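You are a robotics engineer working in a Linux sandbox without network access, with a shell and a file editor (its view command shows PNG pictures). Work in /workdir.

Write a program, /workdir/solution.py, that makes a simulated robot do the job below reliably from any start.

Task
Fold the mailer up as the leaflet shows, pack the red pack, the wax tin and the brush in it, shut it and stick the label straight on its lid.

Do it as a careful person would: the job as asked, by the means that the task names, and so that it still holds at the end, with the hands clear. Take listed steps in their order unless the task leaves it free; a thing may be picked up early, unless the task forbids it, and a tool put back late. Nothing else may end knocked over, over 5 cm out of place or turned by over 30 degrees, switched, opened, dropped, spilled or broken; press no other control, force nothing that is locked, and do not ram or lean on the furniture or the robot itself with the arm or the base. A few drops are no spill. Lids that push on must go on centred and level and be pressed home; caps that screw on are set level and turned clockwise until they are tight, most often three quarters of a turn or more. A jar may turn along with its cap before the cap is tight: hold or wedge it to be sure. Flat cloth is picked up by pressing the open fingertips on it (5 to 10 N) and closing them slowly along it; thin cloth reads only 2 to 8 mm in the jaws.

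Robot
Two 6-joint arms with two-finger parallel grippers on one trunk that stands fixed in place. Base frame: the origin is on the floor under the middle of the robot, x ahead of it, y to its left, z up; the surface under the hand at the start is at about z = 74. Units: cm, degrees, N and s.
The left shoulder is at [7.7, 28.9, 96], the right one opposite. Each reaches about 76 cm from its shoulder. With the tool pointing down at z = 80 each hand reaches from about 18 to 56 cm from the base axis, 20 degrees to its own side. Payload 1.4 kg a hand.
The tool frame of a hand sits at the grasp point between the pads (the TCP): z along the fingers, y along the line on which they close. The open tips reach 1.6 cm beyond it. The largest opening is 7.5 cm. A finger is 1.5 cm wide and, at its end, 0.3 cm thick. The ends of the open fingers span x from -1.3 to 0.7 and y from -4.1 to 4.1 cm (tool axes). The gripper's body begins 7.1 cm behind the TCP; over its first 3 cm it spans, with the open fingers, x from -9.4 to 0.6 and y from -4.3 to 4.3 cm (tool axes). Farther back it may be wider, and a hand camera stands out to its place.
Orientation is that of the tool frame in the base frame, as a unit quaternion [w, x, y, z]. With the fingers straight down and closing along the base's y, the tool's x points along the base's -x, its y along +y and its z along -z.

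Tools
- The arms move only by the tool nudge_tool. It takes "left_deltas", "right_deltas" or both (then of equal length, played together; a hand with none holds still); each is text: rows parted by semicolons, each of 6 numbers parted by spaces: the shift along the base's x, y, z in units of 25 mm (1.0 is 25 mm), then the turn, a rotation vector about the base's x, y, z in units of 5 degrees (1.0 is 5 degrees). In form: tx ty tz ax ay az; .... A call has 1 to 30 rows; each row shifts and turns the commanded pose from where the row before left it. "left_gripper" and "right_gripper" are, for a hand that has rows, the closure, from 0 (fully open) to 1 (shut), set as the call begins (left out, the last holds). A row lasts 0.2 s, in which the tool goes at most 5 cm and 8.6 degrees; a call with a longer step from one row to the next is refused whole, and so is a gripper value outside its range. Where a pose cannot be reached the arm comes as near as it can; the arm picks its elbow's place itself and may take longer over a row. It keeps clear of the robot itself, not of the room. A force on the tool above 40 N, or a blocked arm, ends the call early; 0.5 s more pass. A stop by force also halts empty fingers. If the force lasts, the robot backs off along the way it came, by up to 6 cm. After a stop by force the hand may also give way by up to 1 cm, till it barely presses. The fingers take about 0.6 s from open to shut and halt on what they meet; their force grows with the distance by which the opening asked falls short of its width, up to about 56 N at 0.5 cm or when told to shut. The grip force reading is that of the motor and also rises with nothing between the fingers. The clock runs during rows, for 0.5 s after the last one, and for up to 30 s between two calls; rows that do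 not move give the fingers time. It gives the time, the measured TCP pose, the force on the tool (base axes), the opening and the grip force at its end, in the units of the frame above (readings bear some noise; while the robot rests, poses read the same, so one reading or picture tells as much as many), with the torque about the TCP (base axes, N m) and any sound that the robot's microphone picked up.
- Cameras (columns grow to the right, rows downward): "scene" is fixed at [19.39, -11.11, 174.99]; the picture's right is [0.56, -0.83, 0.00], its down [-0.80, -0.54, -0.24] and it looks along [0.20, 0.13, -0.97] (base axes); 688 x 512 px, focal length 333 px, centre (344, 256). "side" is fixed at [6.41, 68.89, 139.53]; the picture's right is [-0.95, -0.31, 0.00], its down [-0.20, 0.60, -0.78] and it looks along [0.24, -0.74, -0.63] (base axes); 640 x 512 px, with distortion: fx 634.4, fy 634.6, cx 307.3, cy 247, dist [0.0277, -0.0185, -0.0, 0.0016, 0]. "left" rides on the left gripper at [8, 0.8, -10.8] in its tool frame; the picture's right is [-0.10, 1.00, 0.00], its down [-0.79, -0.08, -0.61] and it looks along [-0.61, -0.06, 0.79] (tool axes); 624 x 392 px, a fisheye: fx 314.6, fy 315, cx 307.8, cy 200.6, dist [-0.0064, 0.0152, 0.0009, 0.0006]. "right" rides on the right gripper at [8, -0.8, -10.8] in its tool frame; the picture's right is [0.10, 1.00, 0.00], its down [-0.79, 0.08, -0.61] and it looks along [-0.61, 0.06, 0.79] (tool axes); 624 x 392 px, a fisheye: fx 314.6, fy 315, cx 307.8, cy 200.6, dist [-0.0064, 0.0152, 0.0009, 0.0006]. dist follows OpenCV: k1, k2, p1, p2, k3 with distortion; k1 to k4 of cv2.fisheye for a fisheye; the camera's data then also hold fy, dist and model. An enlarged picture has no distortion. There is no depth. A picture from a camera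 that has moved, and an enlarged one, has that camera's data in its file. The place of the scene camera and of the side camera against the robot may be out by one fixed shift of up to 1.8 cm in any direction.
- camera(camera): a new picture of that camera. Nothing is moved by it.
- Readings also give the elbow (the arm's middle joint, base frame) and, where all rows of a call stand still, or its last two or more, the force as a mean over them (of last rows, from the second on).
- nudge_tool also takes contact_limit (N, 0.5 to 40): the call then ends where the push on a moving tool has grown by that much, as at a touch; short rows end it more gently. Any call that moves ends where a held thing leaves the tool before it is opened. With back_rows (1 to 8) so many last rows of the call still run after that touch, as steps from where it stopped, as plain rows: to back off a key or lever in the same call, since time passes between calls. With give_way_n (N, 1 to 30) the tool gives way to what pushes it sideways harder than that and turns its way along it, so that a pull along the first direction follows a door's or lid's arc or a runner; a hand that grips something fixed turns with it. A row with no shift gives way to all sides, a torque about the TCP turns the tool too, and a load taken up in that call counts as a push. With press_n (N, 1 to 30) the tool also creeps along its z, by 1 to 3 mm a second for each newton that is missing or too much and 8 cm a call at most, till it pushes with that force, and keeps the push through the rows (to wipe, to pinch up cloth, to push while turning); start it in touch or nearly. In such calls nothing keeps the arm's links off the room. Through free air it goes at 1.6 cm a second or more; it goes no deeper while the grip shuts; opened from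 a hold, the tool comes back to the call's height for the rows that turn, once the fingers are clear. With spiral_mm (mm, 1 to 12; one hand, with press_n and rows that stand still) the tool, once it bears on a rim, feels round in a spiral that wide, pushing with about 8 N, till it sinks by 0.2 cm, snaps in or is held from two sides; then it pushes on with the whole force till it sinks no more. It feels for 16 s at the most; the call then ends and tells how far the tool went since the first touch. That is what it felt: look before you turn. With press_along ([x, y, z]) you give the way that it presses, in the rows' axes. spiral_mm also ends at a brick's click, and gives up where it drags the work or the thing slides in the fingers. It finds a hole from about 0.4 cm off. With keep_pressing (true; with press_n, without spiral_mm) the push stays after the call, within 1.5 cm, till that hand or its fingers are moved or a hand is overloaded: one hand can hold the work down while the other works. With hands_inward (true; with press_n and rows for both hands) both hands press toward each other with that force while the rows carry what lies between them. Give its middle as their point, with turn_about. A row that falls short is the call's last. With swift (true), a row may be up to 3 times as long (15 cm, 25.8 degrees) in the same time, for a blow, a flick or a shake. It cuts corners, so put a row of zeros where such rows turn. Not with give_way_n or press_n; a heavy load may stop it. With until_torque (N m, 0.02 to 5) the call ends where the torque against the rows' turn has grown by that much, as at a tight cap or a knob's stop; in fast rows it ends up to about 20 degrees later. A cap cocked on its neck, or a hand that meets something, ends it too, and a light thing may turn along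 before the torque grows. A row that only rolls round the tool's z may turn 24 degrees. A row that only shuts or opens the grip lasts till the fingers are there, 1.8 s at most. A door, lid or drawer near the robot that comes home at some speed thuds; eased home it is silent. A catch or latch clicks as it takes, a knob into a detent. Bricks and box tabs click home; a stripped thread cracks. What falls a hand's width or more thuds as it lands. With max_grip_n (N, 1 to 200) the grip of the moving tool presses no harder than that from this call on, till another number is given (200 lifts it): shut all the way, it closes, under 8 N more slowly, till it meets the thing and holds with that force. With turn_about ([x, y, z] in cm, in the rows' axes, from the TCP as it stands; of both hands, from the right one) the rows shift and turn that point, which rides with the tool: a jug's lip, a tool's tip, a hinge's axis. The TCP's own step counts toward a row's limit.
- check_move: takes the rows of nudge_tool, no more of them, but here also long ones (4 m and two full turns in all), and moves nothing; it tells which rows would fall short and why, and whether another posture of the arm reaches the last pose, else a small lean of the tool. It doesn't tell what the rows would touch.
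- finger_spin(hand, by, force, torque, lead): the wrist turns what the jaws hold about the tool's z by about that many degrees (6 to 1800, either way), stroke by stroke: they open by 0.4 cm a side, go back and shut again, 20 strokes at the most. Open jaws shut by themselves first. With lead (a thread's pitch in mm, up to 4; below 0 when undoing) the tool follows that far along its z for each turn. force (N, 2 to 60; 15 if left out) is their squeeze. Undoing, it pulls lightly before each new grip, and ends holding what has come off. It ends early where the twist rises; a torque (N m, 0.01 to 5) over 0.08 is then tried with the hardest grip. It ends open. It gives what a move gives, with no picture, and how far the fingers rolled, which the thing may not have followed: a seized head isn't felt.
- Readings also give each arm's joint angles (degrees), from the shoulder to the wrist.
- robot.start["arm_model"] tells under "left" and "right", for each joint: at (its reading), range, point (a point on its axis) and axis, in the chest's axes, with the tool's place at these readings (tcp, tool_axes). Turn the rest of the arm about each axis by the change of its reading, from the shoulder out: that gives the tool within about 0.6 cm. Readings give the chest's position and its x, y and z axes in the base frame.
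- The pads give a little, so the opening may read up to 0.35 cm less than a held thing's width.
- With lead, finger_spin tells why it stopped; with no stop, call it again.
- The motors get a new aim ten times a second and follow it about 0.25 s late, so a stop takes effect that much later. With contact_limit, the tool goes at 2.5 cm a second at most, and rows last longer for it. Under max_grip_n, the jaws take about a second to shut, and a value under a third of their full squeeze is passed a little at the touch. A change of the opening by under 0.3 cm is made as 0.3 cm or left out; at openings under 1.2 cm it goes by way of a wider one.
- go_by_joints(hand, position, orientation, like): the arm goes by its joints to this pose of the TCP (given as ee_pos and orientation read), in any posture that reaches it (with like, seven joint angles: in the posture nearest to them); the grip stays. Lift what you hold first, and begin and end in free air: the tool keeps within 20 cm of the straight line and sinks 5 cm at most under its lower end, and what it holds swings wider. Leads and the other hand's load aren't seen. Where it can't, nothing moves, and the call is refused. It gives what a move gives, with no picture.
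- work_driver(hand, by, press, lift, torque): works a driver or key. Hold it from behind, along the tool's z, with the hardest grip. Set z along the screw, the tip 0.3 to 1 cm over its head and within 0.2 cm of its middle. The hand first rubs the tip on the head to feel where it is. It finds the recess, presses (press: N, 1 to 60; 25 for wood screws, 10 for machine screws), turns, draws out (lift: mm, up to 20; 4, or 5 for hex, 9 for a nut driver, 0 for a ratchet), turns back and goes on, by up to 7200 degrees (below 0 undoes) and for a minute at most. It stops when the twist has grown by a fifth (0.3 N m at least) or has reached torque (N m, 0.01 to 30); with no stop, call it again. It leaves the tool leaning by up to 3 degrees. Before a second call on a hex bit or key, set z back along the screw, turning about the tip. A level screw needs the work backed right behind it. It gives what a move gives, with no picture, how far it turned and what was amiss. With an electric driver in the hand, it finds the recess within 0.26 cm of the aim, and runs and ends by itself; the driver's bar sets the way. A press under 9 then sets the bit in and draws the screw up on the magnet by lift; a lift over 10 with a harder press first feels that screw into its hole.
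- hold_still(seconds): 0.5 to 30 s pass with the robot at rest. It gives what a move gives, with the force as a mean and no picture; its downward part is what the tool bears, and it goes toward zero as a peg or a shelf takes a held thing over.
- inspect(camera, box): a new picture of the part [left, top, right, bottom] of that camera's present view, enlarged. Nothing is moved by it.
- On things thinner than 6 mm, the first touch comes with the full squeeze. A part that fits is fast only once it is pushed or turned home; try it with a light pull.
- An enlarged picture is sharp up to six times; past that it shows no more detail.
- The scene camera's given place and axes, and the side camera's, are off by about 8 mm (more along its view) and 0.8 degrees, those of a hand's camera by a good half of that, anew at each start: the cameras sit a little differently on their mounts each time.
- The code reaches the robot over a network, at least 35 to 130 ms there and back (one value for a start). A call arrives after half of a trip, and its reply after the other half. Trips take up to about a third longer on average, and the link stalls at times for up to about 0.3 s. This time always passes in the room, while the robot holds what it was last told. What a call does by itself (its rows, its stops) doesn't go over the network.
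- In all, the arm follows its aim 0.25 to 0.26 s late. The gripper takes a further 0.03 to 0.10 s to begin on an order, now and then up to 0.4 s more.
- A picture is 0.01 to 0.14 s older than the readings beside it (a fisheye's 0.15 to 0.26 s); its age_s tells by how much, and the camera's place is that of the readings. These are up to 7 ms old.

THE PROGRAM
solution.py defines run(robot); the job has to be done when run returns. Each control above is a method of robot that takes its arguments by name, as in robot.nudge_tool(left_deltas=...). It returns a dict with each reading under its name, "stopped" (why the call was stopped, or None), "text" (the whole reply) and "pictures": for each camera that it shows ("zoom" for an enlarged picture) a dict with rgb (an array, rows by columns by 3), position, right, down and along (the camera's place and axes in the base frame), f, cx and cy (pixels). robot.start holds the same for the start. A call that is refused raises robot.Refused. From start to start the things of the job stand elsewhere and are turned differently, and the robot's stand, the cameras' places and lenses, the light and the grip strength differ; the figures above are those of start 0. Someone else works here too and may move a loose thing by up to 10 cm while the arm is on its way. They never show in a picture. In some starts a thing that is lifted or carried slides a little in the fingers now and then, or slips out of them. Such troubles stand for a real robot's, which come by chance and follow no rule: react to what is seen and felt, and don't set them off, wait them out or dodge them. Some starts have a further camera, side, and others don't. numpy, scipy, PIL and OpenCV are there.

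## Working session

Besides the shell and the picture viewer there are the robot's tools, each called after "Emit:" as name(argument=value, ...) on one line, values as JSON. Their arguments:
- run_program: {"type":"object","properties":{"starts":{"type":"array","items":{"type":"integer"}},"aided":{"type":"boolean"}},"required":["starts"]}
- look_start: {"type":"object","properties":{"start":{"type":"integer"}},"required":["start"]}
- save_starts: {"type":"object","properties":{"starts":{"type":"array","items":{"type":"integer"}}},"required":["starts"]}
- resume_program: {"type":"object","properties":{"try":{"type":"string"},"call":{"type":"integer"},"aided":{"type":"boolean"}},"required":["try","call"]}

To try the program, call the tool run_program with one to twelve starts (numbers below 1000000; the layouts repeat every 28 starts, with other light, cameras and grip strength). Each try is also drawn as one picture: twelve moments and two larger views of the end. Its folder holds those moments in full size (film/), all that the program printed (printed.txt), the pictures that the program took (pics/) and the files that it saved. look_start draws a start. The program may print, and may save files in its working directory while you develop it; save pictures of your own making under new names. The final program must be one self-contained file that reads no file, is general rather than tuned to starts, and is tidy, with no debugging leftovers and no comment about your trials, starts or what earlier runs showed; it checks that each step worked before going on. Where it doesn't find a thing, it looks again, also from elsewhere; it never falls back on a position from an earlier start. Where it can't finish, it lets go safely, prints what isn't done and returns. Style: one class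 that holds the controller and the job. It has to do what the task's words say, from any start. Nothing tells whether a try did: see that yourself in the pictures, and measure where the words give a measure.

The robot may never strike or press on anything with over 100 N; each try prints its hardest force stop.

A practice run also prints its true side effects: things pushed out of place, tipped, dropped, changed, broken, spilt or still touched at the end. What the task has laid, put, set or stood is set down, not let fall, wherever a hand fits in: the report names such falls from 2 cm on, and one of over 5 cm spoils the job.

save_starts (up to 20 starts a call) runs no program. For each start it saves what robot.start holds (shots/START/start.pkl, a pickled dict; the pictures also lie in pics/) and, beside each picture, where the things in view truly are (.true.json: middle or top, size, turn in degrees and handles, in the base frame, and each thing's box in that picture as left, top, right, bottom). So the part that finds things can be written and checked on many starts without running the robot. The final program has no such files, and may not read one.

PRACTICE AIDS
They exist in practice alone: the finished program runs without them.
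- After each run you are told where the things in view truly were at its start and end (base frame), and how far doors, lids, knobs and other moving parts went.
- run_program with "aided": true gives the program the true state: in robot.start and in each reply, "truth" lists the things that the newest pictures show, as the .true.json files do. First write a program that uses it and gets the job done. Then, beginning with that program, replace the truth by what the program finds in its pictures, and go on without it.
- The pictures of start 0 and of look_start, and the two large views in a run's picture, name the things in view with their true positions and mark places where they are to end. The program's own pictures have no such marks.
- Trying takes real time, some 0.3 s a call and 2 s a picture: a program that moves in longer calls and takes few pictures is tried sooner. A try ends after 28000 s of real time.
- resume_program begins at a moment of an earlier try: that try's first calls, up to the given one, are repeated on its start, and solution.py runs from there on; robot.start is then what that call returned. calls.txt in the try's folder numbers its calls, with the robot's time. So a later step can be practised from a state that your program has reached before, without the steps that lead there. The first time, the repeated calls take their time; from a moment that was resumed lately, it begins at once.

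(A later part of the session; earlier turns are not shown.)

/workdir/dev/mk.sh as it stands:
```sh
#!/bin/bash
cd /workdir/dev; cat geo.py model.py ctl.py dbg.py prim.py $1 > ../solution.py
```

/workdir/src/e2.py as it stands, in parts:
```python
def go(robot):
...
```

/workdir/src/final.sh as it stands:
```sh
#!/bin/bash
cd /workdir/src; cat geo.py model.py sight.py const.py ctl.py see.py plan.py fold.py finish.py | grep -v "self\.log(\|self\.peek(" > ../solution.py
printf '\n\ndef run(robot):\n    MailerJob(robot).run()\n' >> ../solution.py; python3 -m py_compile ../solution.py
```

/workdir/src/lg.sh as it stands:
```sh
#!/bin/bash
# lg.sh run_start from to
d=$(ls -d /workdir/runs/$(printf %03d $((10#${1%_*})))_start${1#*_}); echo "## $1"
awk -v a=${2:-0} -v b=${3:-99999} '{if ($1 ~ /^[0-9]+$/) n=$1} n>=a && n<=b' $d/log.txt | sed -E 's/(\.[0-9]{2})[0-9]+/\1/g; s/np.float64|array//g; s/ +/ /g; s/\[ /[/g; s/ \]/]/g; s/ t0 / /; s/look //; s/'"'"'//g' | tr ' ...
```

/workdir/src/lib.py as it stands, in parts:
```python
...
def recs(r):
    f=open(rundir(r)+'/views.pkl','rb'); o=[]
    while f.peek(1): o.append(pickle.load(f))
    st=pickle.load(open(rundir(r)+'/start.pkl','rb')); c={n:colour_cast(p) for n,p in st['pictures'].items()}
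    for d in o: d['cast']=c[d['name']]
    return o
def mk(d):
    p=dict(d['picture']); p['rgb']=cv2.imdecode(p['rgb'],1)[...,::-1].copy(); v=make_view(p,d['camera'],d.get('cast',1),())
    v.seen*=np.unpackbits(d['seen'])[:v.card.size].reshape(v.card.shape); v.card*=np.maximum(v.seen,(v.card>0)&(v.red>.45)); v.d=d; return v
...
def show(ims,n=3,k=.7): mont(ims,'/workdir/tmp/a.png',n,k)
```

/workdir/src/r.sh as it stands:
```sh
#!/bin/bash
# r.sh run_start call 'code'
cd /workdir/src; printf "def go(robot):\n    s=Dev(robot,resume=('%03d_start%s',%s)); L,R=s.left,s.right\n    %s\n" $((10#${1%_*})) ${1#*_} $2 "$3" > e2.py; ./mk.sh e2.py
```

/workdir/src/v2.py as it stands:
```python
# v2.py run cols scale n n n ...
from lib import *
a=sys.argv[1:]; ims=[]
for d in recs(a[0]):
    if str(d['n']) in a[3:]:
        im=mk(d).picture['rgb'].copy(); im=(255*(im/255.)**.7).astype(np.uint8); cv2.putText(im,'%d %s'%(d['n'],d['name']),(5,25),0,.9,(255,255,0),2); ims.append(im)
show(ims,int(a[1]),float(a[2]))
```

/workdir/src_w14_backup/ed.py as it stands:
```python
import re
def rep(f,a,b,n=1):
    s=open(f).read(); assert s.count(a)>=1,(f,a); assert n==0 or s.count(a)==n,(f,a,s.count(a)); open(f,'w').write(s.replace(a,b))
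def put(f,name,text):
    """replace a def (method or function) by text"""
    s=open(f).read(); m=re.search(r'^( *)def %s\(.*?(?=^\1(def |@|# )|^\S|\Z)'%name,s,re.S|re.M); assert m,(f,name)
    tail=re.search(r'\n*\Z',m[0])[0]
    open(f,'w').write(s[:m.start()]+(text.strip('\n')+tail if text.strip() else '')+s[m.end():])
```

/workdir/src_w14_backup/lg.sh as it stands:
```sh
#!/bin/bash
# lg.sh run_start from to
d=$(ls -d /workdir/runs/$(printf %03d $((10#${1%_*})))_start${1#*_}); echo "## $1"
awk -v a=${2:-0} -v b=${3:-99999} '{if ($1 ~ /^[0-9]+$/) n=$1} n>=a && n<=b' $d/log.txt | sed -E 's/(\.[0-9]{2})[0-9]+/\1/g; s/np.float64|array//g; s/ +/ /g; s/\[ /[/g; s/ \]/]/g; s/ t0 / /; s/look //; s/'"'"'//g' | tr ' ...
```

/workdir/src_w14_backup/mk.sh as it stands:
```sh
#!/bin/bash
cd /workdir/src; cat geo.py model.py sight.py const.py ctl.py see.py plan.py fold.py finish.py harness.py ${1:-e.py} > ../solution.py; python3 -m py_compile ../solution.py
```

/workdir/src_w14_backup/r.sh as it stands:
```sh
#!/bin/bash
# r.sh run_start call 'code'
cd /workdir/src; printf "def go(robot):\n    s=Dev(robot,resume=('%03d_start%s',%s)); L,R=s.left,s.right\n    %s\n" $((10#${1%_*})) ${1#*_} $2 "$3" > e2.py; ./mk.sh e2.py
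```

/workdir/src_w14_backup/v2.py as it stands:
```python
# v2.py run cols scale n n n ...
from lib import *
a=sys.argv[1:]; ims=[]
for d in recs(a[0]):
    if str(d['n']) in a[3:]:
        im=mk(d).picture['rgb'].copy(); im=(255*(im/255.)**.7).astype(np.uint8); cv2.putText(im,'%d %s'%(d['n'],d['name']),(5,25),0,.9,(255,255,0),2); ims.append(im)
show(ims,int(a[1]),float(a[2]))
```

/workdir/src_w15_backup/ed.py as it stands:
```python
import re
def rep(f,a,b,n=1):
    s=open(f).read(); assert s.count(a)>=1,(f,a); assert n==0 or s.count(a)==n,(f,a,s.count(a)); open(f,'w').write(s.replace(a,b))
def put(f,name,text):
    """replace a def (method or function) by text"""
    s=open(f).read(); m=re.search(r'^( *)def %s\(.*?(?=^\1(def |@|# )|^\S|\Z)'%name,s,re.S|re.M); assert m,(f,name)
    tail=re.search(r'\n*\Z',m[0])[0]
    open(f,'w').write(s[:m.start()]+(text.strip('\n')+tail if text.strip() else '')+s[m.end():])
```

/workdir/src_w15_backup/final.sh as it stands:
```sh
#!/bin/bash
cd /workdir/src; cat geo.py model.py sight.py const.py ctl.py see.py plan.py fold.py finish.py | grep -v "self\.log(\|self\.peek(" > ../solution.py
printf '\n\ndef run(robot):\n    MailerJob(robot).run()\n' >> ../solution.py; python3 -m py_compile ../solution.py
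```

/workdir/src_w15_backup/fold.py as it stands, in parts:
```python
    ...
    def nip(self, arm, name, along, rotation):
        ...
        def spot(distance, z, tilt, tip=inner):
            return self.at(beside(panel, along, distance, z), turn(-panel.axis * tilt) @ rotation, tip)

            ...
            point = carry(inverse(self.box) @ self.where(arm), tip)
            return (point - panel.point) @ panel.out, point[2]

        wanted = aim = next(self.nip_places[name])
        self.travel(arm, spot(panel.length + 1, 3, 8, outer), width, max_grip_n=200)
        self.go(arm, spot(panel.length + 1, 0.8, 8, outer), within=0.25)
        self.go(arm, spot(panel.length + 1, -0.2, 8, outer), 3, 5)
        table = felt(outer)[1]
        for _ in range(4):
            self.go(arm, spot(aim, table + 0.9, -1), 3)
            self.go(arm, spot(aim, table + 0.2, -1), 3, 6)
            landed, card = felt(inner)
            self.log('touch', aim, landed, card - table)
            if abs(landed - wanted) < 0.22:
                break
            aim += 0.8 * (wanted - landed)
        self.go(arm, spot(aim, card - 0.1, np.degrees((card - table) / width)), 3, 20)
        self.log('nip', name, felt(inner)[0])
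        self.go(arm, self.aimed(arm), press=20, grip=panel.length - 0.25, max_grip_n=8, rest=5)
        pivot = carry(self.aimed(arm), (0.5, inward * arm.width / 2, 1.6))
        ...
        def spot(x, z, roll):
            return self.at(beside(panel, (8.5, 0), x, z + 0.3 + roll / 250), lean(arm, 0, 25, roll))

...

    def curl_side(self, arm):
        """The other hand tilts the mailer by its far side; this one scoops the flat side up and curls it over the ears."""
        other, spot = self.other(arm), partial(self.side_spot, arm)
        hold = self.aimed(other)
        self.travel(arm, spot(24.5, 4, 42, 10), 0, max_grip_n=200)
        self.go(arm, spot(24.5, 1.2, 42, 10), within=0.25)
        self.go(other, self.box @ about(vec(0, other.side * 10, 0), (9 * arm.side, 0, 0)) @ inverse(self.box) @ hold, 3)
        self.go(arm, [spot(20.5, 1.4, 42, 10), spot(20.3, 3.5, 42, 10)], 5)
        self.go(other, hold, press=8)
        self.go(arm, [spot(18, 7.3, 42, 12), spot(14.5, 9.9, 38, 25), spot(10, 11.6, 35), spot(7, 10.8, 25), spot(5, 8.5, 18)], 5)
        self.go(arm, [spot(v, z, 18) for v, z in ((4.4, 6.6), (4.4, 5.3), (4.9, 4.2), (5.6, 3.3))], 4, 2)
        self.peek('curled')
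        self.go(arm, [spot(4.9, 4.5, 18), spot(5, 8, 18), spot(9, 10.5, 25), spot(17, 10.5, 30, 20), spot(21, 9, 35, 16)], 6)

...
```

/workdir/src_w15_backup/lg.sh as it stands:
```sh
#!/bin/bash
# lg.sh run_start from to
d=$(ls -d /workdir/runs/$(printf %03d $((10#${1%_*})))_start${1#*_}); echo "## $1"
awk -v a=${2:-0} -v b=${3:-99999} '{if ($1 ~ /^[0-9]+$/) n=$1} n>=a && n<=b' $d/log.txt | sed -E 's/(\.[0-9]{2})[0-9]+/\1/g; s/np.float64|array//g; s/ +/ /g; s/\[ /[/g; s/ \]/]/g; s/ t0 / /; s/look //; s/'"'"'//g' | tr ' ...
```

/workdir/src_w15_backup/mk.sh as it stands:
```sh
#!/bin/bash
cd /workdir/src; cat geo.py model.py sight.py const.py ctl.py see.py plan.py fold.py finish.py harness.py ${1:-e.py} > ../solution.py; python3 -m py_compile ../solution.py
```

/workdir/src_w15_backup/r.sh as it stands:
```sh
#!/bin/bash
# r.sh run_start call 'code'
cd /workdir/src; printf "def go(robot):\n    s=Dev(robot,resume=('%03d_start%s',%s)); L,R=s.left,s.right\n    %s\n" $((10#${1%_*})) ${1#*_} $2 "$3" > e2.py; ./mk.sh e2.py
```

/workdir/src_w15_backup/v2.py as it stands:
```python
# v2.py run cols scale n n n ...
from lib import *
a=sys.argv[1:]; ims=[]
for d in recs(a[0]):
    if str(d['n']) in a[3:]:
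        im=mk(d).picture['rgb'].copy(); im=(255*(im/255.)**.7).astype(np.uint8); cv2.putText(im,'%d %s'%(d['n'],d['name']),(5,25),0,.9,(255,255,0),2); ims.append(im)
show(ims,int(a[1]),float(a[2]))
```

```bash
cd /workdir/src; ./lg.sh 149_220; python3 v2.py 149_220 4 0.7 545 551 554 557 546 552 555 558
```

```text
## 149_220
543 2198 [41.5 1.6 2.4] t1 RIW=13 ROW=17 RWT=14 r[-0.7 -19.8 5.]|546 2198 [41.5 1.6 2.4] t1 ROW=20 RWT=23 r[-0.8 -18.5 6.6]|549 2198 [41.4 1.6 2.4] t1 ROW=28 RWT=29 r[-1.1 -17.1 8.1]|552 2198 [41.4 1.6 2.4] RIW=7 ROW=50 RWT=21 r[-1.1 -15. 9.8]|555 2198 [41.4 1.6 2.4] ROW=65 r[-1. -12.7 10.8]|558 2198 [41.4 1.6 2.4] ROW=77 RWT=19 r[-1. -10.5 11.5]|561 2198 [41.4 1.6 2.4] ROW=90 RWT=23 r[-0.5 -7.2 11.5]|564 2198 [41.4 1.6 1.4] RIW=13 RWT=51 r[-0.5 -5.1 9.4]|
```

View /workdir/tmp/a.png

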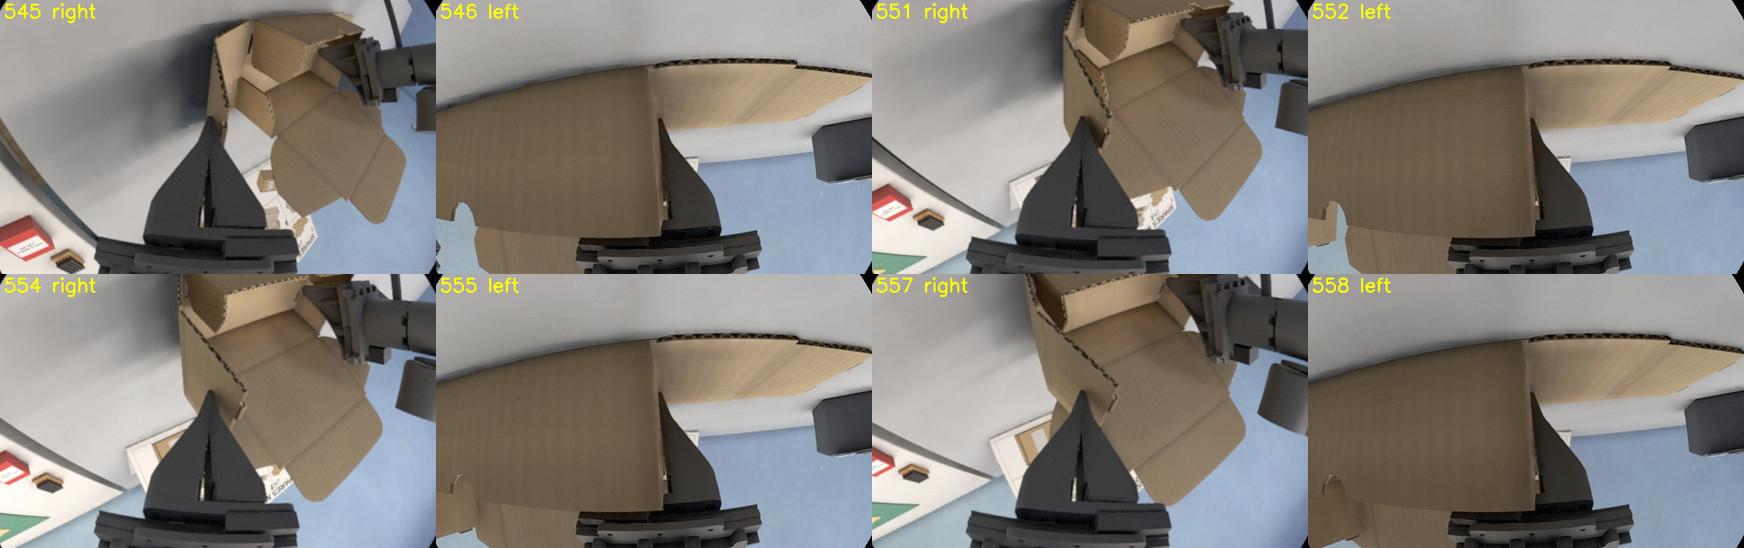

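```bash
cd /workdir/src; cat > p_.py <<'E'
from ed import *
rep('fold.py','''[spot(18, 7.3, 42, 12), spot(14.5, 9.9, 38, 25), spot(10, 11.6, 35)''','''[spot(18.4, 5, 45, 10), spot(16.6, 7.2, 45, 12), spot(14, 9.4, 38, 25), spot(10, 11.6, 35)''')
E
python3 p_.py; ./r.sh 144_220 535 's.curl_side(R); s.stand_by(R); s.peek("end"); print([s.truth["mailer right "+n]["now"] for n in ("outer wall","wall top","inner wall")])'
```

```text
(no output)
```

Emit:
resume_program(try="144_start220", call=535, aided=true)

```text
start 220: the program ran to its end; ended at 986 s after 14 calls; force stops 0; side effects: so mailer is still touched; so mailer left back ear is still touched; so mailer left front ear is still touched; picture: runs/150_start220/film.png
truly, at the start (base frame, cm): mailer middle [29.9, 1.1, 74.1], turned -86.0 degrees; red pack middle [40.4, -26.3, 74.8], turned 82.0 degrees; mailer inside top [30.3, 1.1, 74.3], turned -86.0 degrees; wax tin middle [48.4, -21.0, 74.8], turned -97.0 degrees; brush middle [62.2, -14.6, 74.9], turned 41.0 degrees; label middle [48.5, 38.0, 81.5], turned -58.0 degrees; mailer left outer wall middle [29.0, 14.0, 74.1], turned to -0.0 degrees (shut 90.0, open 0.0); mailer left wall top middle [28.8, 17.5, 74.1], turned to 0.0 degrees (shut 90.0, open 0.0); mailer right inner wall middle [31.3, -18.8, 74.1], turned to 0.0 degrees (shut 90.0, open 0.0); mailer left back ear middle [37.7, 13.6, 74.1], turned to 0.0 degrees (shut 90.0, open 0.0); mailer left inner wall middle [28.5, 20.9, 74.1], turned to 0.0 degrees (shut 90.0, open 0.0); mailer right wall top middle [31.1, -15.4, 74.1], turned to 0.0 degrees (shut 90.0, open 0.0); mailer left front ear middle [20.5, 12.4, 74.1], turned to -0.0 degrees (shut 90.0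, open 0.0); mailer right outer wall middle [30.8, -11.9, 74.1], turned to -0.0 degrees (shut 90.0, open 0.0); mailer right back ear middle [39.4, -10.3, 74.1], turned to 0.0 degrees (shut 90.0, open 0.0); mailer back wall middle [38.7, 1.7, 74.1], turned to -0.0 degrees (shut 90.0, open 0.0)
truly, at the end (base frame, cm): mailer middle [42.7, 1.7, 74.1], turned -87.0 degrees; red pack middle [53.3, -36.4, 74.8], turned 83.0 degrees; mailer inside top [43.1, 1.8, 74.3], turned -87.0 degrees; wax tin middle [53.6, -46.0, 74.8], turned -127.0 degrees; brush middle [64.8, -36.5, 74.9], turned 86.0 degrees; label middle [48.5, 38.0, 81.5], turned -58.0 degrees; mailer left back ear middle [45.3, 11.4, 77.2], turned to 89.9 degrees (shut 90.0, open 0.0); mailer left outer wall middle [42.0, 14.7, 74.2], turned to 0.8 degrees (shut 90.0, open 0.0); mailer left front ear middle [38.9, 11.0, 77.3], turned to 90.0 degrees (shut 90.0, open 0.0); mailer left wall top middle [41.8, 18.2, 74.2], turned to 0.1 degrees (shut 90.0, open 0.0); mailer left inner wall middle [41.6, 21.6, 74.3], turned to -0.0 degrees (shut 90.0, open 0.0); mailer back wall middle [48.4, 2.0, 77.3], turned to 90.1 degrees (shut 90.0, open 0.0); mailer left lid wing middle [47.9, 13.1, 86.0], turned to 0.1 degrees (shut 90.0, open 0.0); mailer front wall middle [36.9, 1.4, 77.3], turned to 86.8 degrees (shut 90.0, open 0.0); mailer right lid wing middle [49.2, -9.0, 86.0], turned to -1.4 degrees (shut 90.0, open 0.0); mailer lid middle [48.5, 2.0, 85.9], turned to -1.5 degrees (shut 90.0, open 0.0)
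truly, parts that move: mailer left outer wall turns from 90 (shut) to 0 (open) degrees: -0 at the start, -0 to 9 on the way, 0.8 at the end; mailer left wall top turns from 90 (shut) to 0 (open) degrees: 0 at the start, 0 to 0.1 on the way, 0.1 at the end; mailer right inner wall turns from 90 (shut) to 0 (open) degrees: 0 at the start, -1 to 8.4 on the way, -1 at the end; mailer left back ear turns from 90 (shut) to 0 (open) degrees: 0 at the start, 0 to 89.9 on the way, 89.9 at the end; mailer left inner wall turns from 90 (shut) to 0 (open) degrees: 0 at the start, 0 to 0 on the way, -0 at the end; mailer right wall top turns from 90 (shut) to 0 (open) degrees: 0 at the start, 0 to 32.3 on the way, 32.3 at the end; mailer left front ear turns from 90 (shut) to 0 (open) degrees: -0 at the start, -0 to 90 on the way, 90 at the end; mailer right outer wall turns from 90 (shut) to 0 (open) degrees: -0 at the start, -0 to 15.6 on the way, 2 at the end
[2.0, 32.3, -1.0]
{'nudge_tool': 50.0, 'camera': 2.7, 'go_by_joints': 1.2} 1
```

```bash
cd /workdir/src; ./r.sh 144_220 616 's.curl_side(R); s.stand_by(R); s.peek("end"); print([s.truth["mailer right "+n]["now"] for n in ("outer wall","wall top","inner wall")])'
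```

```text
(no output)
```

Emit:
resume_program(try="144_start220", call=616, aided=true)

```text
start 220: the program ran to its end; ended at 1154 s after 14 calls; force stops 0; side effects: so mailer is still touched; so mailer left front ear is still touched; so mailer left back ear is still touched; so mailer left side is still touched; picture: runs/151_start220/film.png
truly, at the start (base frame, cm): mailer middle [29.9, 1.1, 74.1], turned -86.0 degrees; red pack middle [40.4, -26.3, 74.8], turned 82.0 degrees; mailer inside top [30.3, 1.1, 74.3], turned -86.0 degrees; wax tin middle [48.4, -21.0, 74.8], turned -97.0 degrees; brush middle [62.2, -14.6, 74.9], turned 41.0 degrees; label middle [48.5, 38.0, 81.5], turned -58.0 degrees; mailer left outer wall middle [29.0, 14.0, 74.1], turned to -0.0 degrees (shut 90.0, open 0.0); mailer left wall top middle [28.8, 17.5, 74.1], turned to 0.0 degrees (shut 90.0, open 0.0); mailer right inner wall middle [31.3, -18.8, 74.1], turned to 0.0 degrees (shut 90.0, open 0.0); mailer left back ear middle [37.7, 13.6, 74.1], turned to 0.0 degrees (shut 90.0, open 0.0); mailer left inner wall middle [28.5, 20.9, 74.1], turned to 0.0 degrees (shut 90.0, open 0.0); mailer right wall top middle [31.1, -15.4, 74.1], turned to 0.0 degrees (shut 90.0, open 0.0); mailer left front ear middle [20.5, 12.4, 74.1], turned to -0.0 degrees (shut 90.0, open 0.0); mailer right outer wall middle [30.8, -11.9, 74.1], turned to -0.0 degrees (shut 90.0, open 0.0); mailer right back ear middle [39.4, -10.3, 74.1], turned to 0.0 degrees (shut 90.0, open 0.0); mailer back wall middle [38.7, 1.7, 74.1], turned to -0.0 degrees (shut 90.0, open 0.0)
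truly, at the end (base frame, cm): mailer middle [43.0, 1.2, 74.2], turned -85.0 degrees; red pack middle [53.3, -36.4, 74.8], turned 83.0 degrees; mailer inside top [43.4, 1.2, 74.3], turned -85.0 degrees; wax tin middle [53.6, -46.0, 74.8], turned -127.0 degrees; brush middle [64.8, -36.5, 74.9], turned 86.0 degrees; label middle [48.5, 38.0, 81.5], turned -58.0 degrees; mailer left back ear middle [45.3, 11.0, 77.2], turned to 87.4 degrees (shut 90.0, open 0.0); mailer left outer wall middle [41.9, 14.1, 74.2], turned to 0.4 degrees (shut 90.0, open 0.0); mailer left front ear middle [38.9, 10.5, 77.3], turned to 86.7 degrees (shut 90.0, open 0.0); mailer left wall top middle [41.5, 17.6, 74.2], turned to 0.1 degrees (shut 90.0, open 0.0); mailer left inner wall middle [41.2, 21.0, 74.2], turned to -0.0 degrees (shut 90.0, open 0.0); mailer back wall middle [48.7, 1.7, 77.4], turned to 89.9 degrees (shut 90.0, open 0.0); mailer left lid wing middle [47.8, 12.7, 86.0], turned to 0.1 degrees (shut 90.0, open 0.0); mailer front wall middle [37.2, 0.6, 77.3], turned to 87.1 degrees (shut 90.0, open 0.0); mailer right lid wing middle [49.8, -9.3, 86.1], turned to -1.4 degrees (shut 90.0, open 0.0); mailer lid middle [48.8, 1.7, 86.0], turned to -1.3 degrees (shut 90.0, open 0.0)
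truly, parts that move: mailer left outer wall turns from 90 (shut) to 0 (open) degrees: -0 at the start, -0 to 9.6 on the way, 0.4 at the end; mailer left wall top turns from 90 (shut) to 0 (open) degrees: 0 at the start, 0 to 0.1 on the way, 0.1 at the end; mailer right inner wall turns from 90 (shut) to 0 (open) degrees: 0 at the start, -0.9 to 8 on the way, -0.5 at the end; mailer left back ear turns from 90 (shut) to 0 (open) degrees: 0 at the start, 0 to 90.8 on the way, 87.4 at the end; mailer left inner wall turns from 90 (shut) to 0 (open) degrees: 0 at the start, 0 to 0 on the way, -0 at the end; mailer right wall top turns from 90 (shut) to 0 (open) degrees: 0 at the start, 0 to 34.2 on the way, 34.2 at the end; mailer left front ear turns from 90 (shut) to 0 (open) degrees: -0 at the start, -0 to 91.1 on the way, 86.7 at the end; mailer right outer wall turns from 90 (shut) to 0 (open) degrees: -0 at the start, -0 to 15.4 on the way, 4.6 at the end
[4.6, 34.2, -0.5]
{'nudge_tool': 47.5, 'camera': 2.9, 'go_by_joints': 1.3} 1
```

```bash
cd /workdir/src; ./r.sh 144_220 535 'arm=R; other, spot = L, partial(s.side_spot, arm); self=s
    hold = self.aimed(other)
    self.travel(arm, spot(24.5, 4, 42, 10), 0, max_grip_n=200)
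    self.go(arm, spot(24.5, 1.2, 42, 10), within=0.25)
    self.go(other, self.box @ about(vec(0, other.side * 10, 0), (9 * arm.side, 0, 0)) @ inverse(self.box) @ hold, 3)
    self.go(arm, [spot(20.5, 1.4, 42, 10), spot(20.3, 3.5, 42, 10)], 5)
    self.go(other, hold, press=8)
    trace(s,("right","scene","left"))
    s.go(arm,[spot(18, 7.3, 42, 12), spot(14.5, 9.9, 38, 25)],5,rest=0)
    s.go(arm,[spot(10, 11.6, 35), spot(7, 10.8, 25)],5,rest=0)
    s.go(arm,spot(5, 8.5, 18),5)'
```

```text
(no output)
```

Emit:
resume_program(try="144_start220", call=535, aided=true)

```text
start 220: the program ran to its end; ended at 974 s after 17 calls; force stops 0; side effects: so mailer is still touched; so mailer left back ear is still touched; so mailer left front ear is still touched; picture: runs/152_start220/film.png
truly, at the start (base frame, cm): mailer middle [29.9, 1.1, 74.1], turned -86.0 degrees; red pack middle [40.4, -26.3, 74.8], turned 82.0 degrees; mailer inside top [30.3, 1.1, 74.3], turned -86.0 degrees; wax tin middle [48.4, -21.0, 74.8], turned -97.0 degrees; brush middle [62.2, -14.6, 74.9], turned 41.0 degrees; label middle [48.5, 38.0, 81.5], turned -58.0 degrees; mailer left outer wall middle [29.0, 14.0, 74.1], turned to -0.0 degrees (shut 90.0, open 0.0); mailer left wall top middle [28.8, 17.5, 74.1], turned to 0.0 degrees (shut 90.0, open 0.0); mailer right inner wall middle [31.3, -18.8, 74.1], turned to 0.0 degrees (shut 90.0, open 0.0); mailer left back ear middle [37.7, 13.6, 74.1], turned to 0.0 degrees (shut 90.0, open 0.0); mailer left inner wall middle [28.5, 20.9, 74.1], turned to 0.0 degrees (shut 90.0, open 0.0); mailer right wall top middle [31.1, -15.4, 74.1], turned to 0.0 degrees (shut 90.0, open 0.0); mailer left front ear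 middle [20.5, 12.4, 74.1], turned to -0.0 degrees (shut 90.0, open 0.0); mailer right outer wall middle [30.8, -11.9, 74.1], turned to -0.0 degrees (shut 90.0, open 0.0); mailer right back ear middle [39.4, -10.3, 74.1], turned to 0.0 degrees (shut 90.0, open 0.0); mailer back wall middle [38.7, 1.7, 74.1], turned to -0.0 degrees (shut 90.0, open 0.0)
truly, at the end (base frame, cm): mailer middle [42.6, 1.5, 74.2], turned -88.0 degrees; red pack middle [53.3, -36.4, 74.8], turned 83.0 degrees; mailer inside top [43.0, 1.6, 74.3], turned -88.0 degrees; wax tin middle [53.6, -46.0, 74.8], turned -127.0 degrees; brush middle [64.8, -36.5, 74.9], turned 86.0 degrees; label middle [48.5, 38.0, 81.5], turned -58.0 degrees; mailer left back ear middle [45.4, 11.1, 77.2], turned to 90.8 degrees (shut 90.0, open 0.0); mailer left outer wall middle [42.1, 14.5, 74.2], turned to 0.8 degrees (shut 90.0, open 0.0); mailer left front ear middle [39.0, 10.9, 77.3], turned to 90.9 degrees (shut 90.0, open 0.0); mailer left wall top middle [42.0, 18.0, 74.2], turned to 0.1 degrees (shut 90.0, open 0.0); mailer right front ear middle [39.6, -7.7, 77.3], turned to 97.3 degrees (shut 90.0, open 0.0); mailer front wall middle [36.8, 1.3, 77.3], turned to 86.7 degrees (shut 90.0, open 0.0); mailer right back ear middle [46.1, -8.2, 77.2], turned to 81.2 degrees (shut 90.0, open 0.0); mailer right lid wing middle [48.8, -9.3, 86.0], turned to -1.4 degrees (shut 90.0, open 0.0); mailer lid middle [48.4, 1.8, 86.0], turned to -1.4 degrees (shut 90.0, open 0.0); mailer left inner wall middle [41.9, 21.4, 74.3], turned to -0.0 degrees (shut 90.0, open 0.0)
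truly, parts that move: mailer left outer wall turns from 90 (shut) to 0 (open) degrees: -0 at the start, -0 to 9.2 on the way, 0.8 at the end; mailer left wall top turns from 90 (shut) to 0 (open) degrees: 0 at the start, 0 to 0.1 on the way, 0.1 at the end; mailer right inner wall turns from 90 (shut) to 0 (open) degrees: 0 at the start, -1 to 12.6 on the way, -1 at the end; mailer left back ear turns from 90 (shut) to 0 (open) degrees: 0 at the start, 0 to 90.9 on the way, 90.8 at the end; mailer left inner wall turns from 90 (shut) to 0 (open) degrees: 0 at the start, 0 to 0 on the way, -0 at the end; mailer right wall top turns from 90 (shut) to 0 (open) degrees: 0 at the start, 0 to 65.1 on the way, 28.5 at the end; mailer left front ear turns from 90 (shut) to 0 (open) degrees: -0 at the start, -0 to 91 on the way, 90.9 at the end; mailer right outer wall turns from 90 (shut) to 0 (open) degrees: -0 at the start, -0 to 21.1 on the way, 20.7 at the end
{'nudge_tool': 30.3, 'camera': 4.4, 'inspect': 1.6} 1
```

```bash
cd /workdir/src; ./lg.sh 152_220; python3 - <<'E'
from lib import *
ims=[]
for r,ns in (('152_220',(541,542,545,546)),('148_220',(552,553))):
    for d in recs(r):
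        if d['n'] in ns: ims.append(cv2.resize(mk(d).picture['rgb'],(624,440)))
show(ims,3,1)
E
```

```text
## 152_220
544 2198 [41.4 1.4 1.4] ROW=21 RWT=28 r[-1.2 -15.1 9.7]|548 2198 [41.4 1.4 1.4] r[-0.7 -6.9 11.4]|552 2198 [41.4 1.4 1.4] r[-0.7 -5.1 9.]|
```

View /workdir/tmp/a.png

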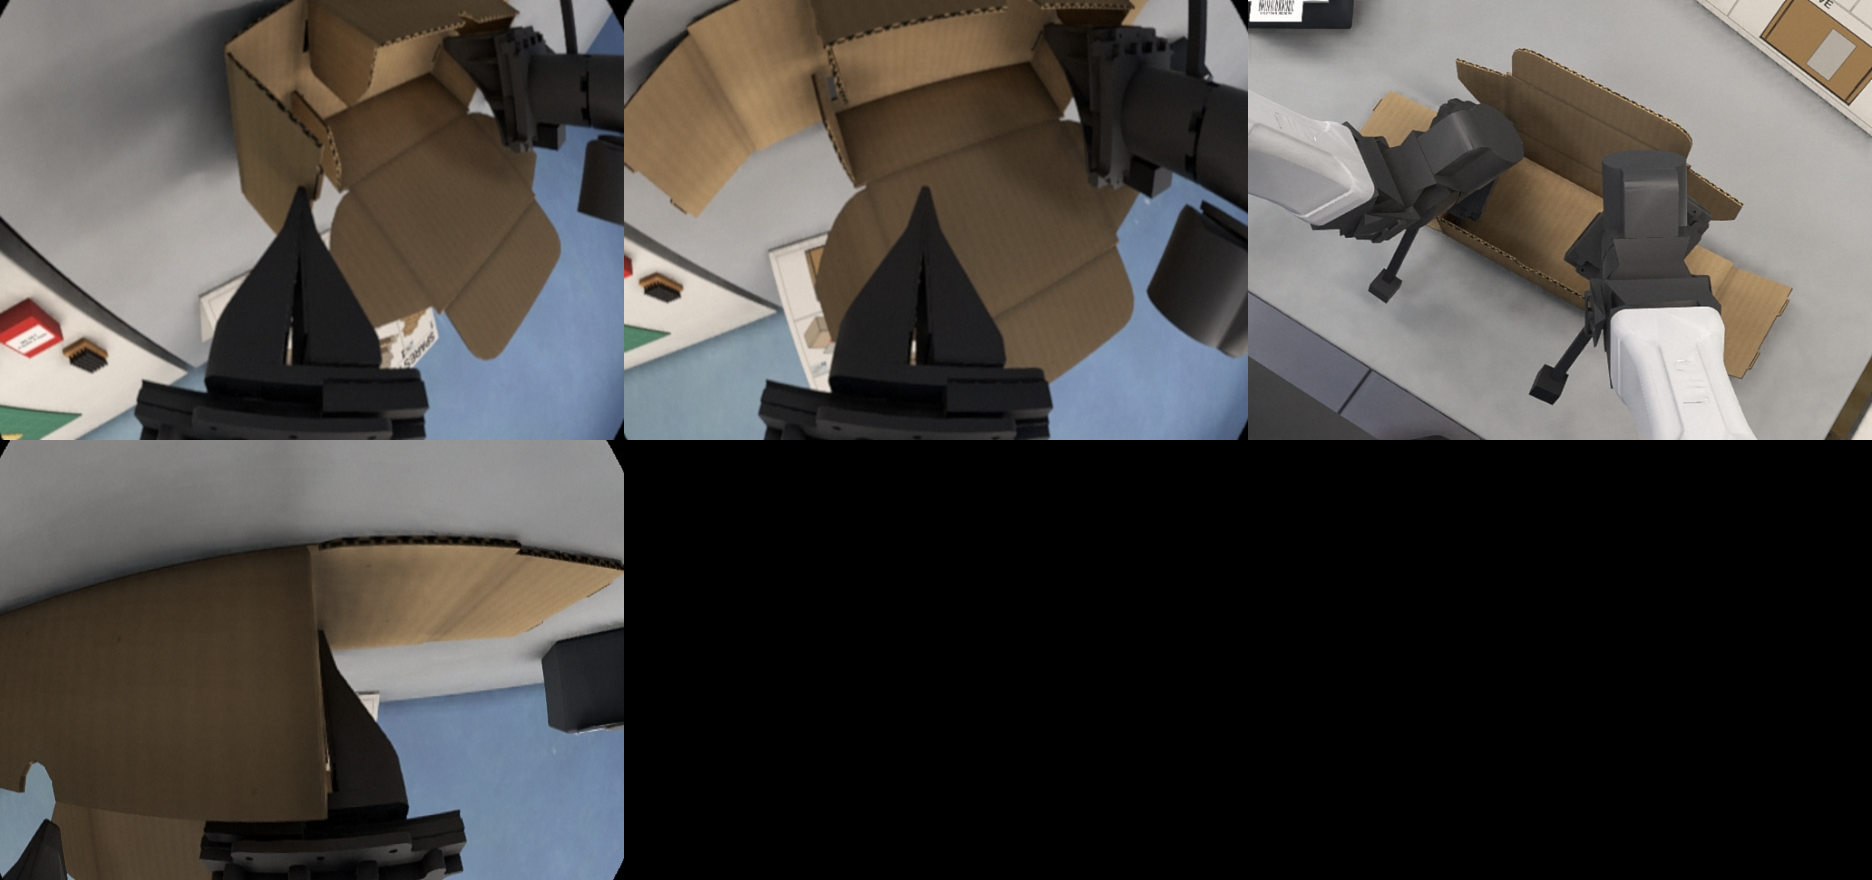

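```bash
cd /workdir/src; cat > p_.py <<'E'
from ed import *
rep('fold.py','''    def curl_side(self, arm):
        """The other hand tilts the mailer by its far side; this one scoops the flat side up and curls it over the ears."""
''','''    def curl_side(self, arm, deep):
        """The other hand tilts the mailer by its far side; this one scoops the flat side up and curls it over the ears.

        A `deep` scoop lifts the outer wall itself, in case that has caught under an ear."""
''')
rep('fold.py','''        self.go(arm, [spot(20.5, 1.4, 42, 10), spot(20.3, 3.5, 42, 10)], 5)
''','''        self.go(arm, [spot(20.5, 1.4, 42, 10), spot(*(18, 1.6) if deep else (20.3, 3.5), 42, 10)], 5)
''')
rep('fold.py','''        self.go(arm, [spot(18.4, 5, 45, 10), spot(16.6, 7.2, 45, 12), spot(14, 9.4, 38, 25), spot(10, 11.6, 35), spot(7, 10.8, 25), spot(5, 8.5, 18)], 5)
''','''        rising = [spot(18, 7.3, 42, 12), spot(14.5, 9.9, 38, 25), spot(10, 11.6, 35)]
        if deep:
            rising = [spot(15, 1.7, 42, 10), spot(14.2, 3.2, 42, 12), spot(12.6, 4.8, 42, 16), spot(11, 8, 38, 25), spot(9, 10.5, 32)]
        self.go(arm, rising + [spot(7, 10.8, 25), spot(5, 8.5, 18)], 5)
''')
rep('fold.py','''        for _ in range(4):
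            with suppress(Trouble):
                if self.folds[parts[0]] < 40:
                    self.curl_side(arm)''','''        for attempt in range(4):
            with suppress(Trouble):
                if self.folds[parts[0]] < 40:
                    self.curl_side(arm, deep=attempt % 3 > 0)''')
E
python3 p_.py; ./r.sh 144_220 616 's.curl_side(R,True); s.peek("end"); print([s.truth["mailer right "+n]["now"] for n in ("outer wall","wall top","inner wall")]); s.folds.update({"right outer wall":50,"right wall top":50,"right inner wall":15}); s.fold_side(R)'
```

```text
(no output)
```

Emit:
resume_program(try="144_start220", call=616, aided=true)

```text
start 220: the program ran to its end; ended at 1211 s after 51 calls; force stops 0; side effects: none; picture: runs/153_start220/film.png
truly, at the start (base frame, cm): mailer middle [29.9, 1.1, 74.1], turned -86.0 degrees; red pack middle [40.4, -26.3, 74.8], turned 82.0 degrees; mailer inside top [30.3, 1.1, 74.3], turned -86.0 degrees; wax tin middle [48.4, -21.0, 74.8], turned -97.0 degrees; brush middle [62.2, -14.6, 74.9], turned 41.0 degrees; label middle [48.5, 38.0, 81.5], turned -58.0 degrees; mailer left outer wall middle [29.0, 14.0, 74.1], turned to -0.0 degrees (shut 90.0, open 0.0); mailer left wall top middle [28.8, 17.5, 74.1], turned to 0.0 degrees (shut 90.0, open 0.0); mailer right inner wall middle [31.3, -18.8, 74.1], turned to 0.0 degrees (shut 90.0, open 0.0); mailer left back ear middle [37.7, 13.6, 74.1], turned to 0.0 degrees (shut 90.0, open 0.0); mailer left inner wall middle [28.5, 20.9, 74.1], turned to 0.0 degrees (shut 90.0, open 0.0); mailer right wall top middle [31.1, -15.4, 74.1], turned to 0.0 degrees (shut 90.0, open 0.0); mailer left front ear middle [20.5, 12.4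, 74.1], turned to -0.0 degrees (shut 90.0, open 0.0); mailer right outer wall middle [30.8, -11.9, 74.1], turned to -0.0 degrees (shut 90.0, open 0.0); mailer right back ear middle [39.4, -10.3, 74.1], turned to 0.0 degrees (shut 90.0, open 0.0); mailer back wall middle [38.7, 1.7, 74.1], turned to -0.0 degrees (shut 90.0, open 0.0)
truly, at the end (base frame, cm): mailer middle [43.2, 1.4, 74.1], turned -85.0 degrees; red pack middle [53.3, -36.4, 74.8], turned 83.0 degrees; mailer inside top [43.6, 1.4, 74.3], turned -85.0 degrees; wax tin middle [53.6, -46.0, 74.8], turned -127.0 degrees; brush middle [64.8, -36.5, 74.9], turned 86.0 degrees; label middle [48.5, 38.0, 81.5], turned -58.0 degrees; mailer left lid wing middle [48.0, 12.9, 86.0], turned to 0.1 degrees (shut 90.0, open 0.0); mailer right lid wing middle [50.0, -9.1, 86.0], turned to -1.4 degrees (shut 90.0, open 0.0); mailer right wall top middle [44.0, -8.1, 80.5], turned to 84.6 degrees (shut 90.0, open 0.0); mailer right outer wall middle [44.1, -8.4, 77.3], turned to 89.6 degrees (shut 90.0, open 0.0); mailer left inner wall middle [41.4, 21.2, 74.2], turned to -0.0 degrees (shut 90.0, open 0.0); mailer right front ear middle [40.8, -8.4, 77.3], turned to 89.5 degrees (shut 90.0, open 0.0); mailer left back ear middle [45.5, 11.2, 77.2], turned to 88.1 degrees (shut 90.0, open 0.0); mailer right inner wall middle [44.0, -7.7, 77.4], turned to 94.8 degrees (shut 90.0, open 0.0); mailer left wall top middle [41.7, 17.8, 74.2], turned to 0.1 degrees (shut 90.0, open 0.0); mailer left front ear middle [39.1, 10.6, 77.3], turned to 87.6 degrees (shut 90.0, open 0.0)
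truly, parts that move: mailer left outer wall turns from 90 (shut) to 0 (open) degrees: -0 at the start, -0 to 9.6 on the way, 0.1 at the end; mailer left wall top turns from 90 (shut) to 0 (open) degrees: 0 at the start, 0 to 0.1 on the way, 0.1 at the end; mailer right inner wall turns from 90 (shut) to 0 (open) degrees: 0 at the start, -0.5 to 101 on the way, 94.8 at the end; mailer left back ear turns from 90 (shut) to 0 (open) degrees: 0 at the start, 0 to 88.7 on the way, 88.1 at the end; mailer left inner wall turns from 90 (shut) to 0 (open) degrees: 0 at the start, 0 to 0 on the way, -0 at the end; mailer right wall top turns from 90 (shut) to 0 (open) degrees: 0 at the start, 0 to 98.2 on the way, 84.6 at the end; mailer left front ear turns from 90 (shut) to 0 (open) degrees: -0 at the start, -0 to 88.2 on the way, 87.6 at the end; mailer right outer wall turns from 90 (shut) to 0 (open) degrees: -0 at the start, -0 to 90.5 on the way, 89.6 at the end
[86.7, 45.9, 22.2]
{'nudge_tool': 136.6, 'camera': 7.5, 'go_by_joints': 9.7, 'inspect': 1.2} 4
```

```bash
cd /workdir/src; ./lg.sh 153_220
```

```text
## 153_220
625 curled 0.22 0.0 [41.8 1.4 4.4] RBE=89 RIW=47 ROW=87 RWT=84|628 end 0.22 0.0 [41.8 1.4 4.4] RIW=22 RWT=46|641 held right 1.83|642 squeezed 1.78|646 no click 0.22 0.9 [41.9 1.5 4.4] RIW=101 ROW=90 RWT=79|649 SOUND heard: click, click|650 held right 1.56|651 squeezed 0.92|660 [42. 1.2 4.4] RIW=95 RWT=85 s0.76|667 [42. 1.3 4.4] |
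```

```bash
cd /workdir/src; sed -i 's/deep=attempt % 3 > 0/deep=attempt > 0/' fold.py; ./r.sh 144_220 1039 'Dev.PEEK=False; Dev.MAXTR=9
    for a in (L,R): a.aim=a.angles.copy(); a.adrift=True; a.command=read_pose(robot.start,a.name)
    s.things["brush"]=on_table(62,-42,-12); s.retry(partial(s.put_in,"brush",-5.3,0)); del s.things["brush"]
    s.lies_inside("red pack"); s.lies_inside("wax tin"); s.shut(); s.park(L); s.park(R)'
```

```text
(no output)
```

Emit:
resume_program(try="142_start220", call=713, aided=true)

```text
start 220: the program ran to its end; ended at 1511 s after 138 calls; force stops 0; side effects: none; picture: runs/154_start220/film.png
truly, at the start (base frame, cm): mailer middle [29.9, 1.1, 74.1], turned -86.0 degrees; red pack middle [40.4, -26.3, 74.8], turned 82.0 degrees; mailer inside top [30.3, 1.1, 74.3], turned -86.0 degrees; wax tin middle [48.4, -21.0, 74.8], turned -97.0 degrees; brush middle [62.2, -14.6, 74.9], turned 41.0 degrees; label middle [48.5, 38.0, 81.5], turned -58.0 degrees; mailer left outer wall middle [29.0, 14.0, 74.1], turned to -0.0 degrees (shut 90.0, open 0.0); mailer left wall top middle [28.8, 17.5, 74.1], turned to 0.0 degrees (shut 90.0, open 0.0); mailer right inner wall middle [31.3, -18.8, 74.1], turned to 0.0 degrees (shut 90.0, open 0.0); mailer left back ear middle [37.7, 13.6, 74.1], turned to 0.0 degrees (shut 90.0, open 0.0); mailer left inner wall middle [28.5, 20.9, 74.1], turned to 0.0 degrees (shut 90.0, open 0.0); mailer right wall top middle [31.1, -15.4, 74.1], turned to 0.0 degrees (shut 90.0, open 0.0); mailer left front ear middle [20.5, 12.4, 74.1], turned to -0.0 degrees (shut 90.0, open 0.0); mailer right outer wall middle [30.8, -11.9, 74.1], turned to -0.0 degrees (shut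 90.0, open 0.0); mailer right back ear middle [39.4, -10.3, 74.1], turned to 0.0 degrees (shut 90.0, open 0.0); mailer back wall middle [38.7, 1.7, 74.1], turned to -0.0 degrees (shut 90.0, open 0.0)
truly, at the end (base frame, cm): mailer middle [42.5, -6.3, 74.1], turned -87.0 degrees; red pack middle [41.5, -1.6, 75.1], turned 88.0 degrees; wax tin middle [41.9, -7.4, 75.1], turned -114.0 degrees; brush middle [43.9, -2.5, 76.9], turned 39.0 degrees; label middle [48.5, 38.0, 81.5], turned -58.0 degrees; label feeder middle [52.0, 40.2, 77.7], turned -58.0 degrees; mailer right wall top middle [43.0, -15.8, 80.5], turned to 84.7 degrees (shut 90.0, open 0.0); mailer right front ear middle [39.8, -16.0, 77.2], turned to 89.5 degrees (shut 90.0, open 0.0); mailer right outer wall middle [43.0, -16.2, 77.3], turned to 89.6 degrees (shut 90.0, open 0.0); mailer right inner wall middle [43.0, -15.5, 77.4], turned to 94.6 degrees (shut 90.0, open 0.0); mailer right lid wing middle [43.0, -14.5, 78.0], turned to 103.3 degrees (shut 90.0, open 0.0); mailer lid middle [42.5, -6.3, 80.2], turned to 91.4 degrees (shut 90.0, open 0.0); mailer front wall middle [36.8, -6.6, 77.3], turned to 89.3 degrees (shut 90.0, open 0.0); mailer tuck flap middle [37.1, -6.6, 77.2], turned to 88.2 degrees (shut 90.0, open 0.0); mailer left wall top middle [42.0, 3.2, 80.5], turned to 80.4 degrees (shut 90.0, open 0.0); mailer back wall middle [48.1, -6.0, 77.3], turned to 91.0 degrees (shut 90.0, open 0.0)
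truly, parts that move: mailer left outer wall turns from 90 (shut) to 0 (open) degrees: -0 at the start, -0 to 90.5 on the way, 89.6 at the end; mailer left wall top turns from 90 (shut) to 0 (open) degrees: 0 at the start, 0 to 99.6 on the way, 80.4 at the end; mailer right inner wall turns from 90 (shut) to 0 (open) degrees: 0 at the start, 0 to 106.8 on the way, 94.6 at the end; mailer left back ear turns from 90 (shut) to 0 (open) degrees: 0 at the start, 0 to 93.2 on the way, 89.5 at the end; mailer left inner wall turns from 90 (shut) to 0 (open) degrees: 0 at the start, 0 to 100.2 on the way, 98.9 at the end; mailer right wall top turns from 90 (shut) to 0 (open) degrees: 0 at the start, 0 to 99.4 on the way, 84.7 at the end; mailer left front ear turns from 90 (shut) to 0 (open) degrees: -0 at the start, -26 to 172 on the way, 89.5 at the end; mailer right outer wall turns from 90 (shut) to 0 (open) degrees: -0 at the start, -0 to 90.5 on the way, 89.6 at the end
{'go_by_joints': 7.9, 'nudge_tool': 221.3, 'inspect': 7.2, 'camera': 18.4} 8
```

```bash
cd /workdir/src; ./lg.sh 154_220
```

```text
## 154_220
1044 [40.4 -4.3 4.4] FW=89|1048 MISSED brush|1055 inside brush [(8.6), (3.9), (8.3)]|1061 inside red pack [(9.8), (0.0), (10.8)]|1067 inside wax tin [(14.4), (0.6), (15.3)]|1072 [40.4 -4.3 4.4] |1076 held right 0.22|1081 held left 0.44|1091 [40.1 -4.3 3.4] LLW=98|1096 [40.1 -4.3 3.4] |1101 held left 0.22|1106 held right 0.51|1115 [40.4 -4.3 2.4] RLW=172 TF=31|1117 held right 0.48|1121 [39.9 -5.1 8.4] t1 BW=91 L=48|1133 [41. -6. 7.4] L=51 TF=43|1133 held right 0.46|1137 [41. -6. 7.4] |1152 [41.5 -6.1 4.4] t1 L=69 TF=104 TF?99/104|1164 gap -0.40|1172 [41.3 -6.4 2.4] L=91 RLW=103 TF=88|1175 [41.3 -6.4 2.4] |
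```

```bash
cd /workdir/src; ./final.sh; cp ../solution.py ../final_v2.py; cp -r /workdir/src /workdir/src_w16_backup; diff ../final_v1.py ../final_v2.py | grep -c '^[<>]'; grep -n "self\.log\|self\.peek\|truth\|open(" ../solution.py; wc ../solution.py; python3 -m pyflakes ../solution.py 2>&1 | head
```

```text
86
  2099  12992 109011 ../solution.py
python3.13: No module named pyflakes
```

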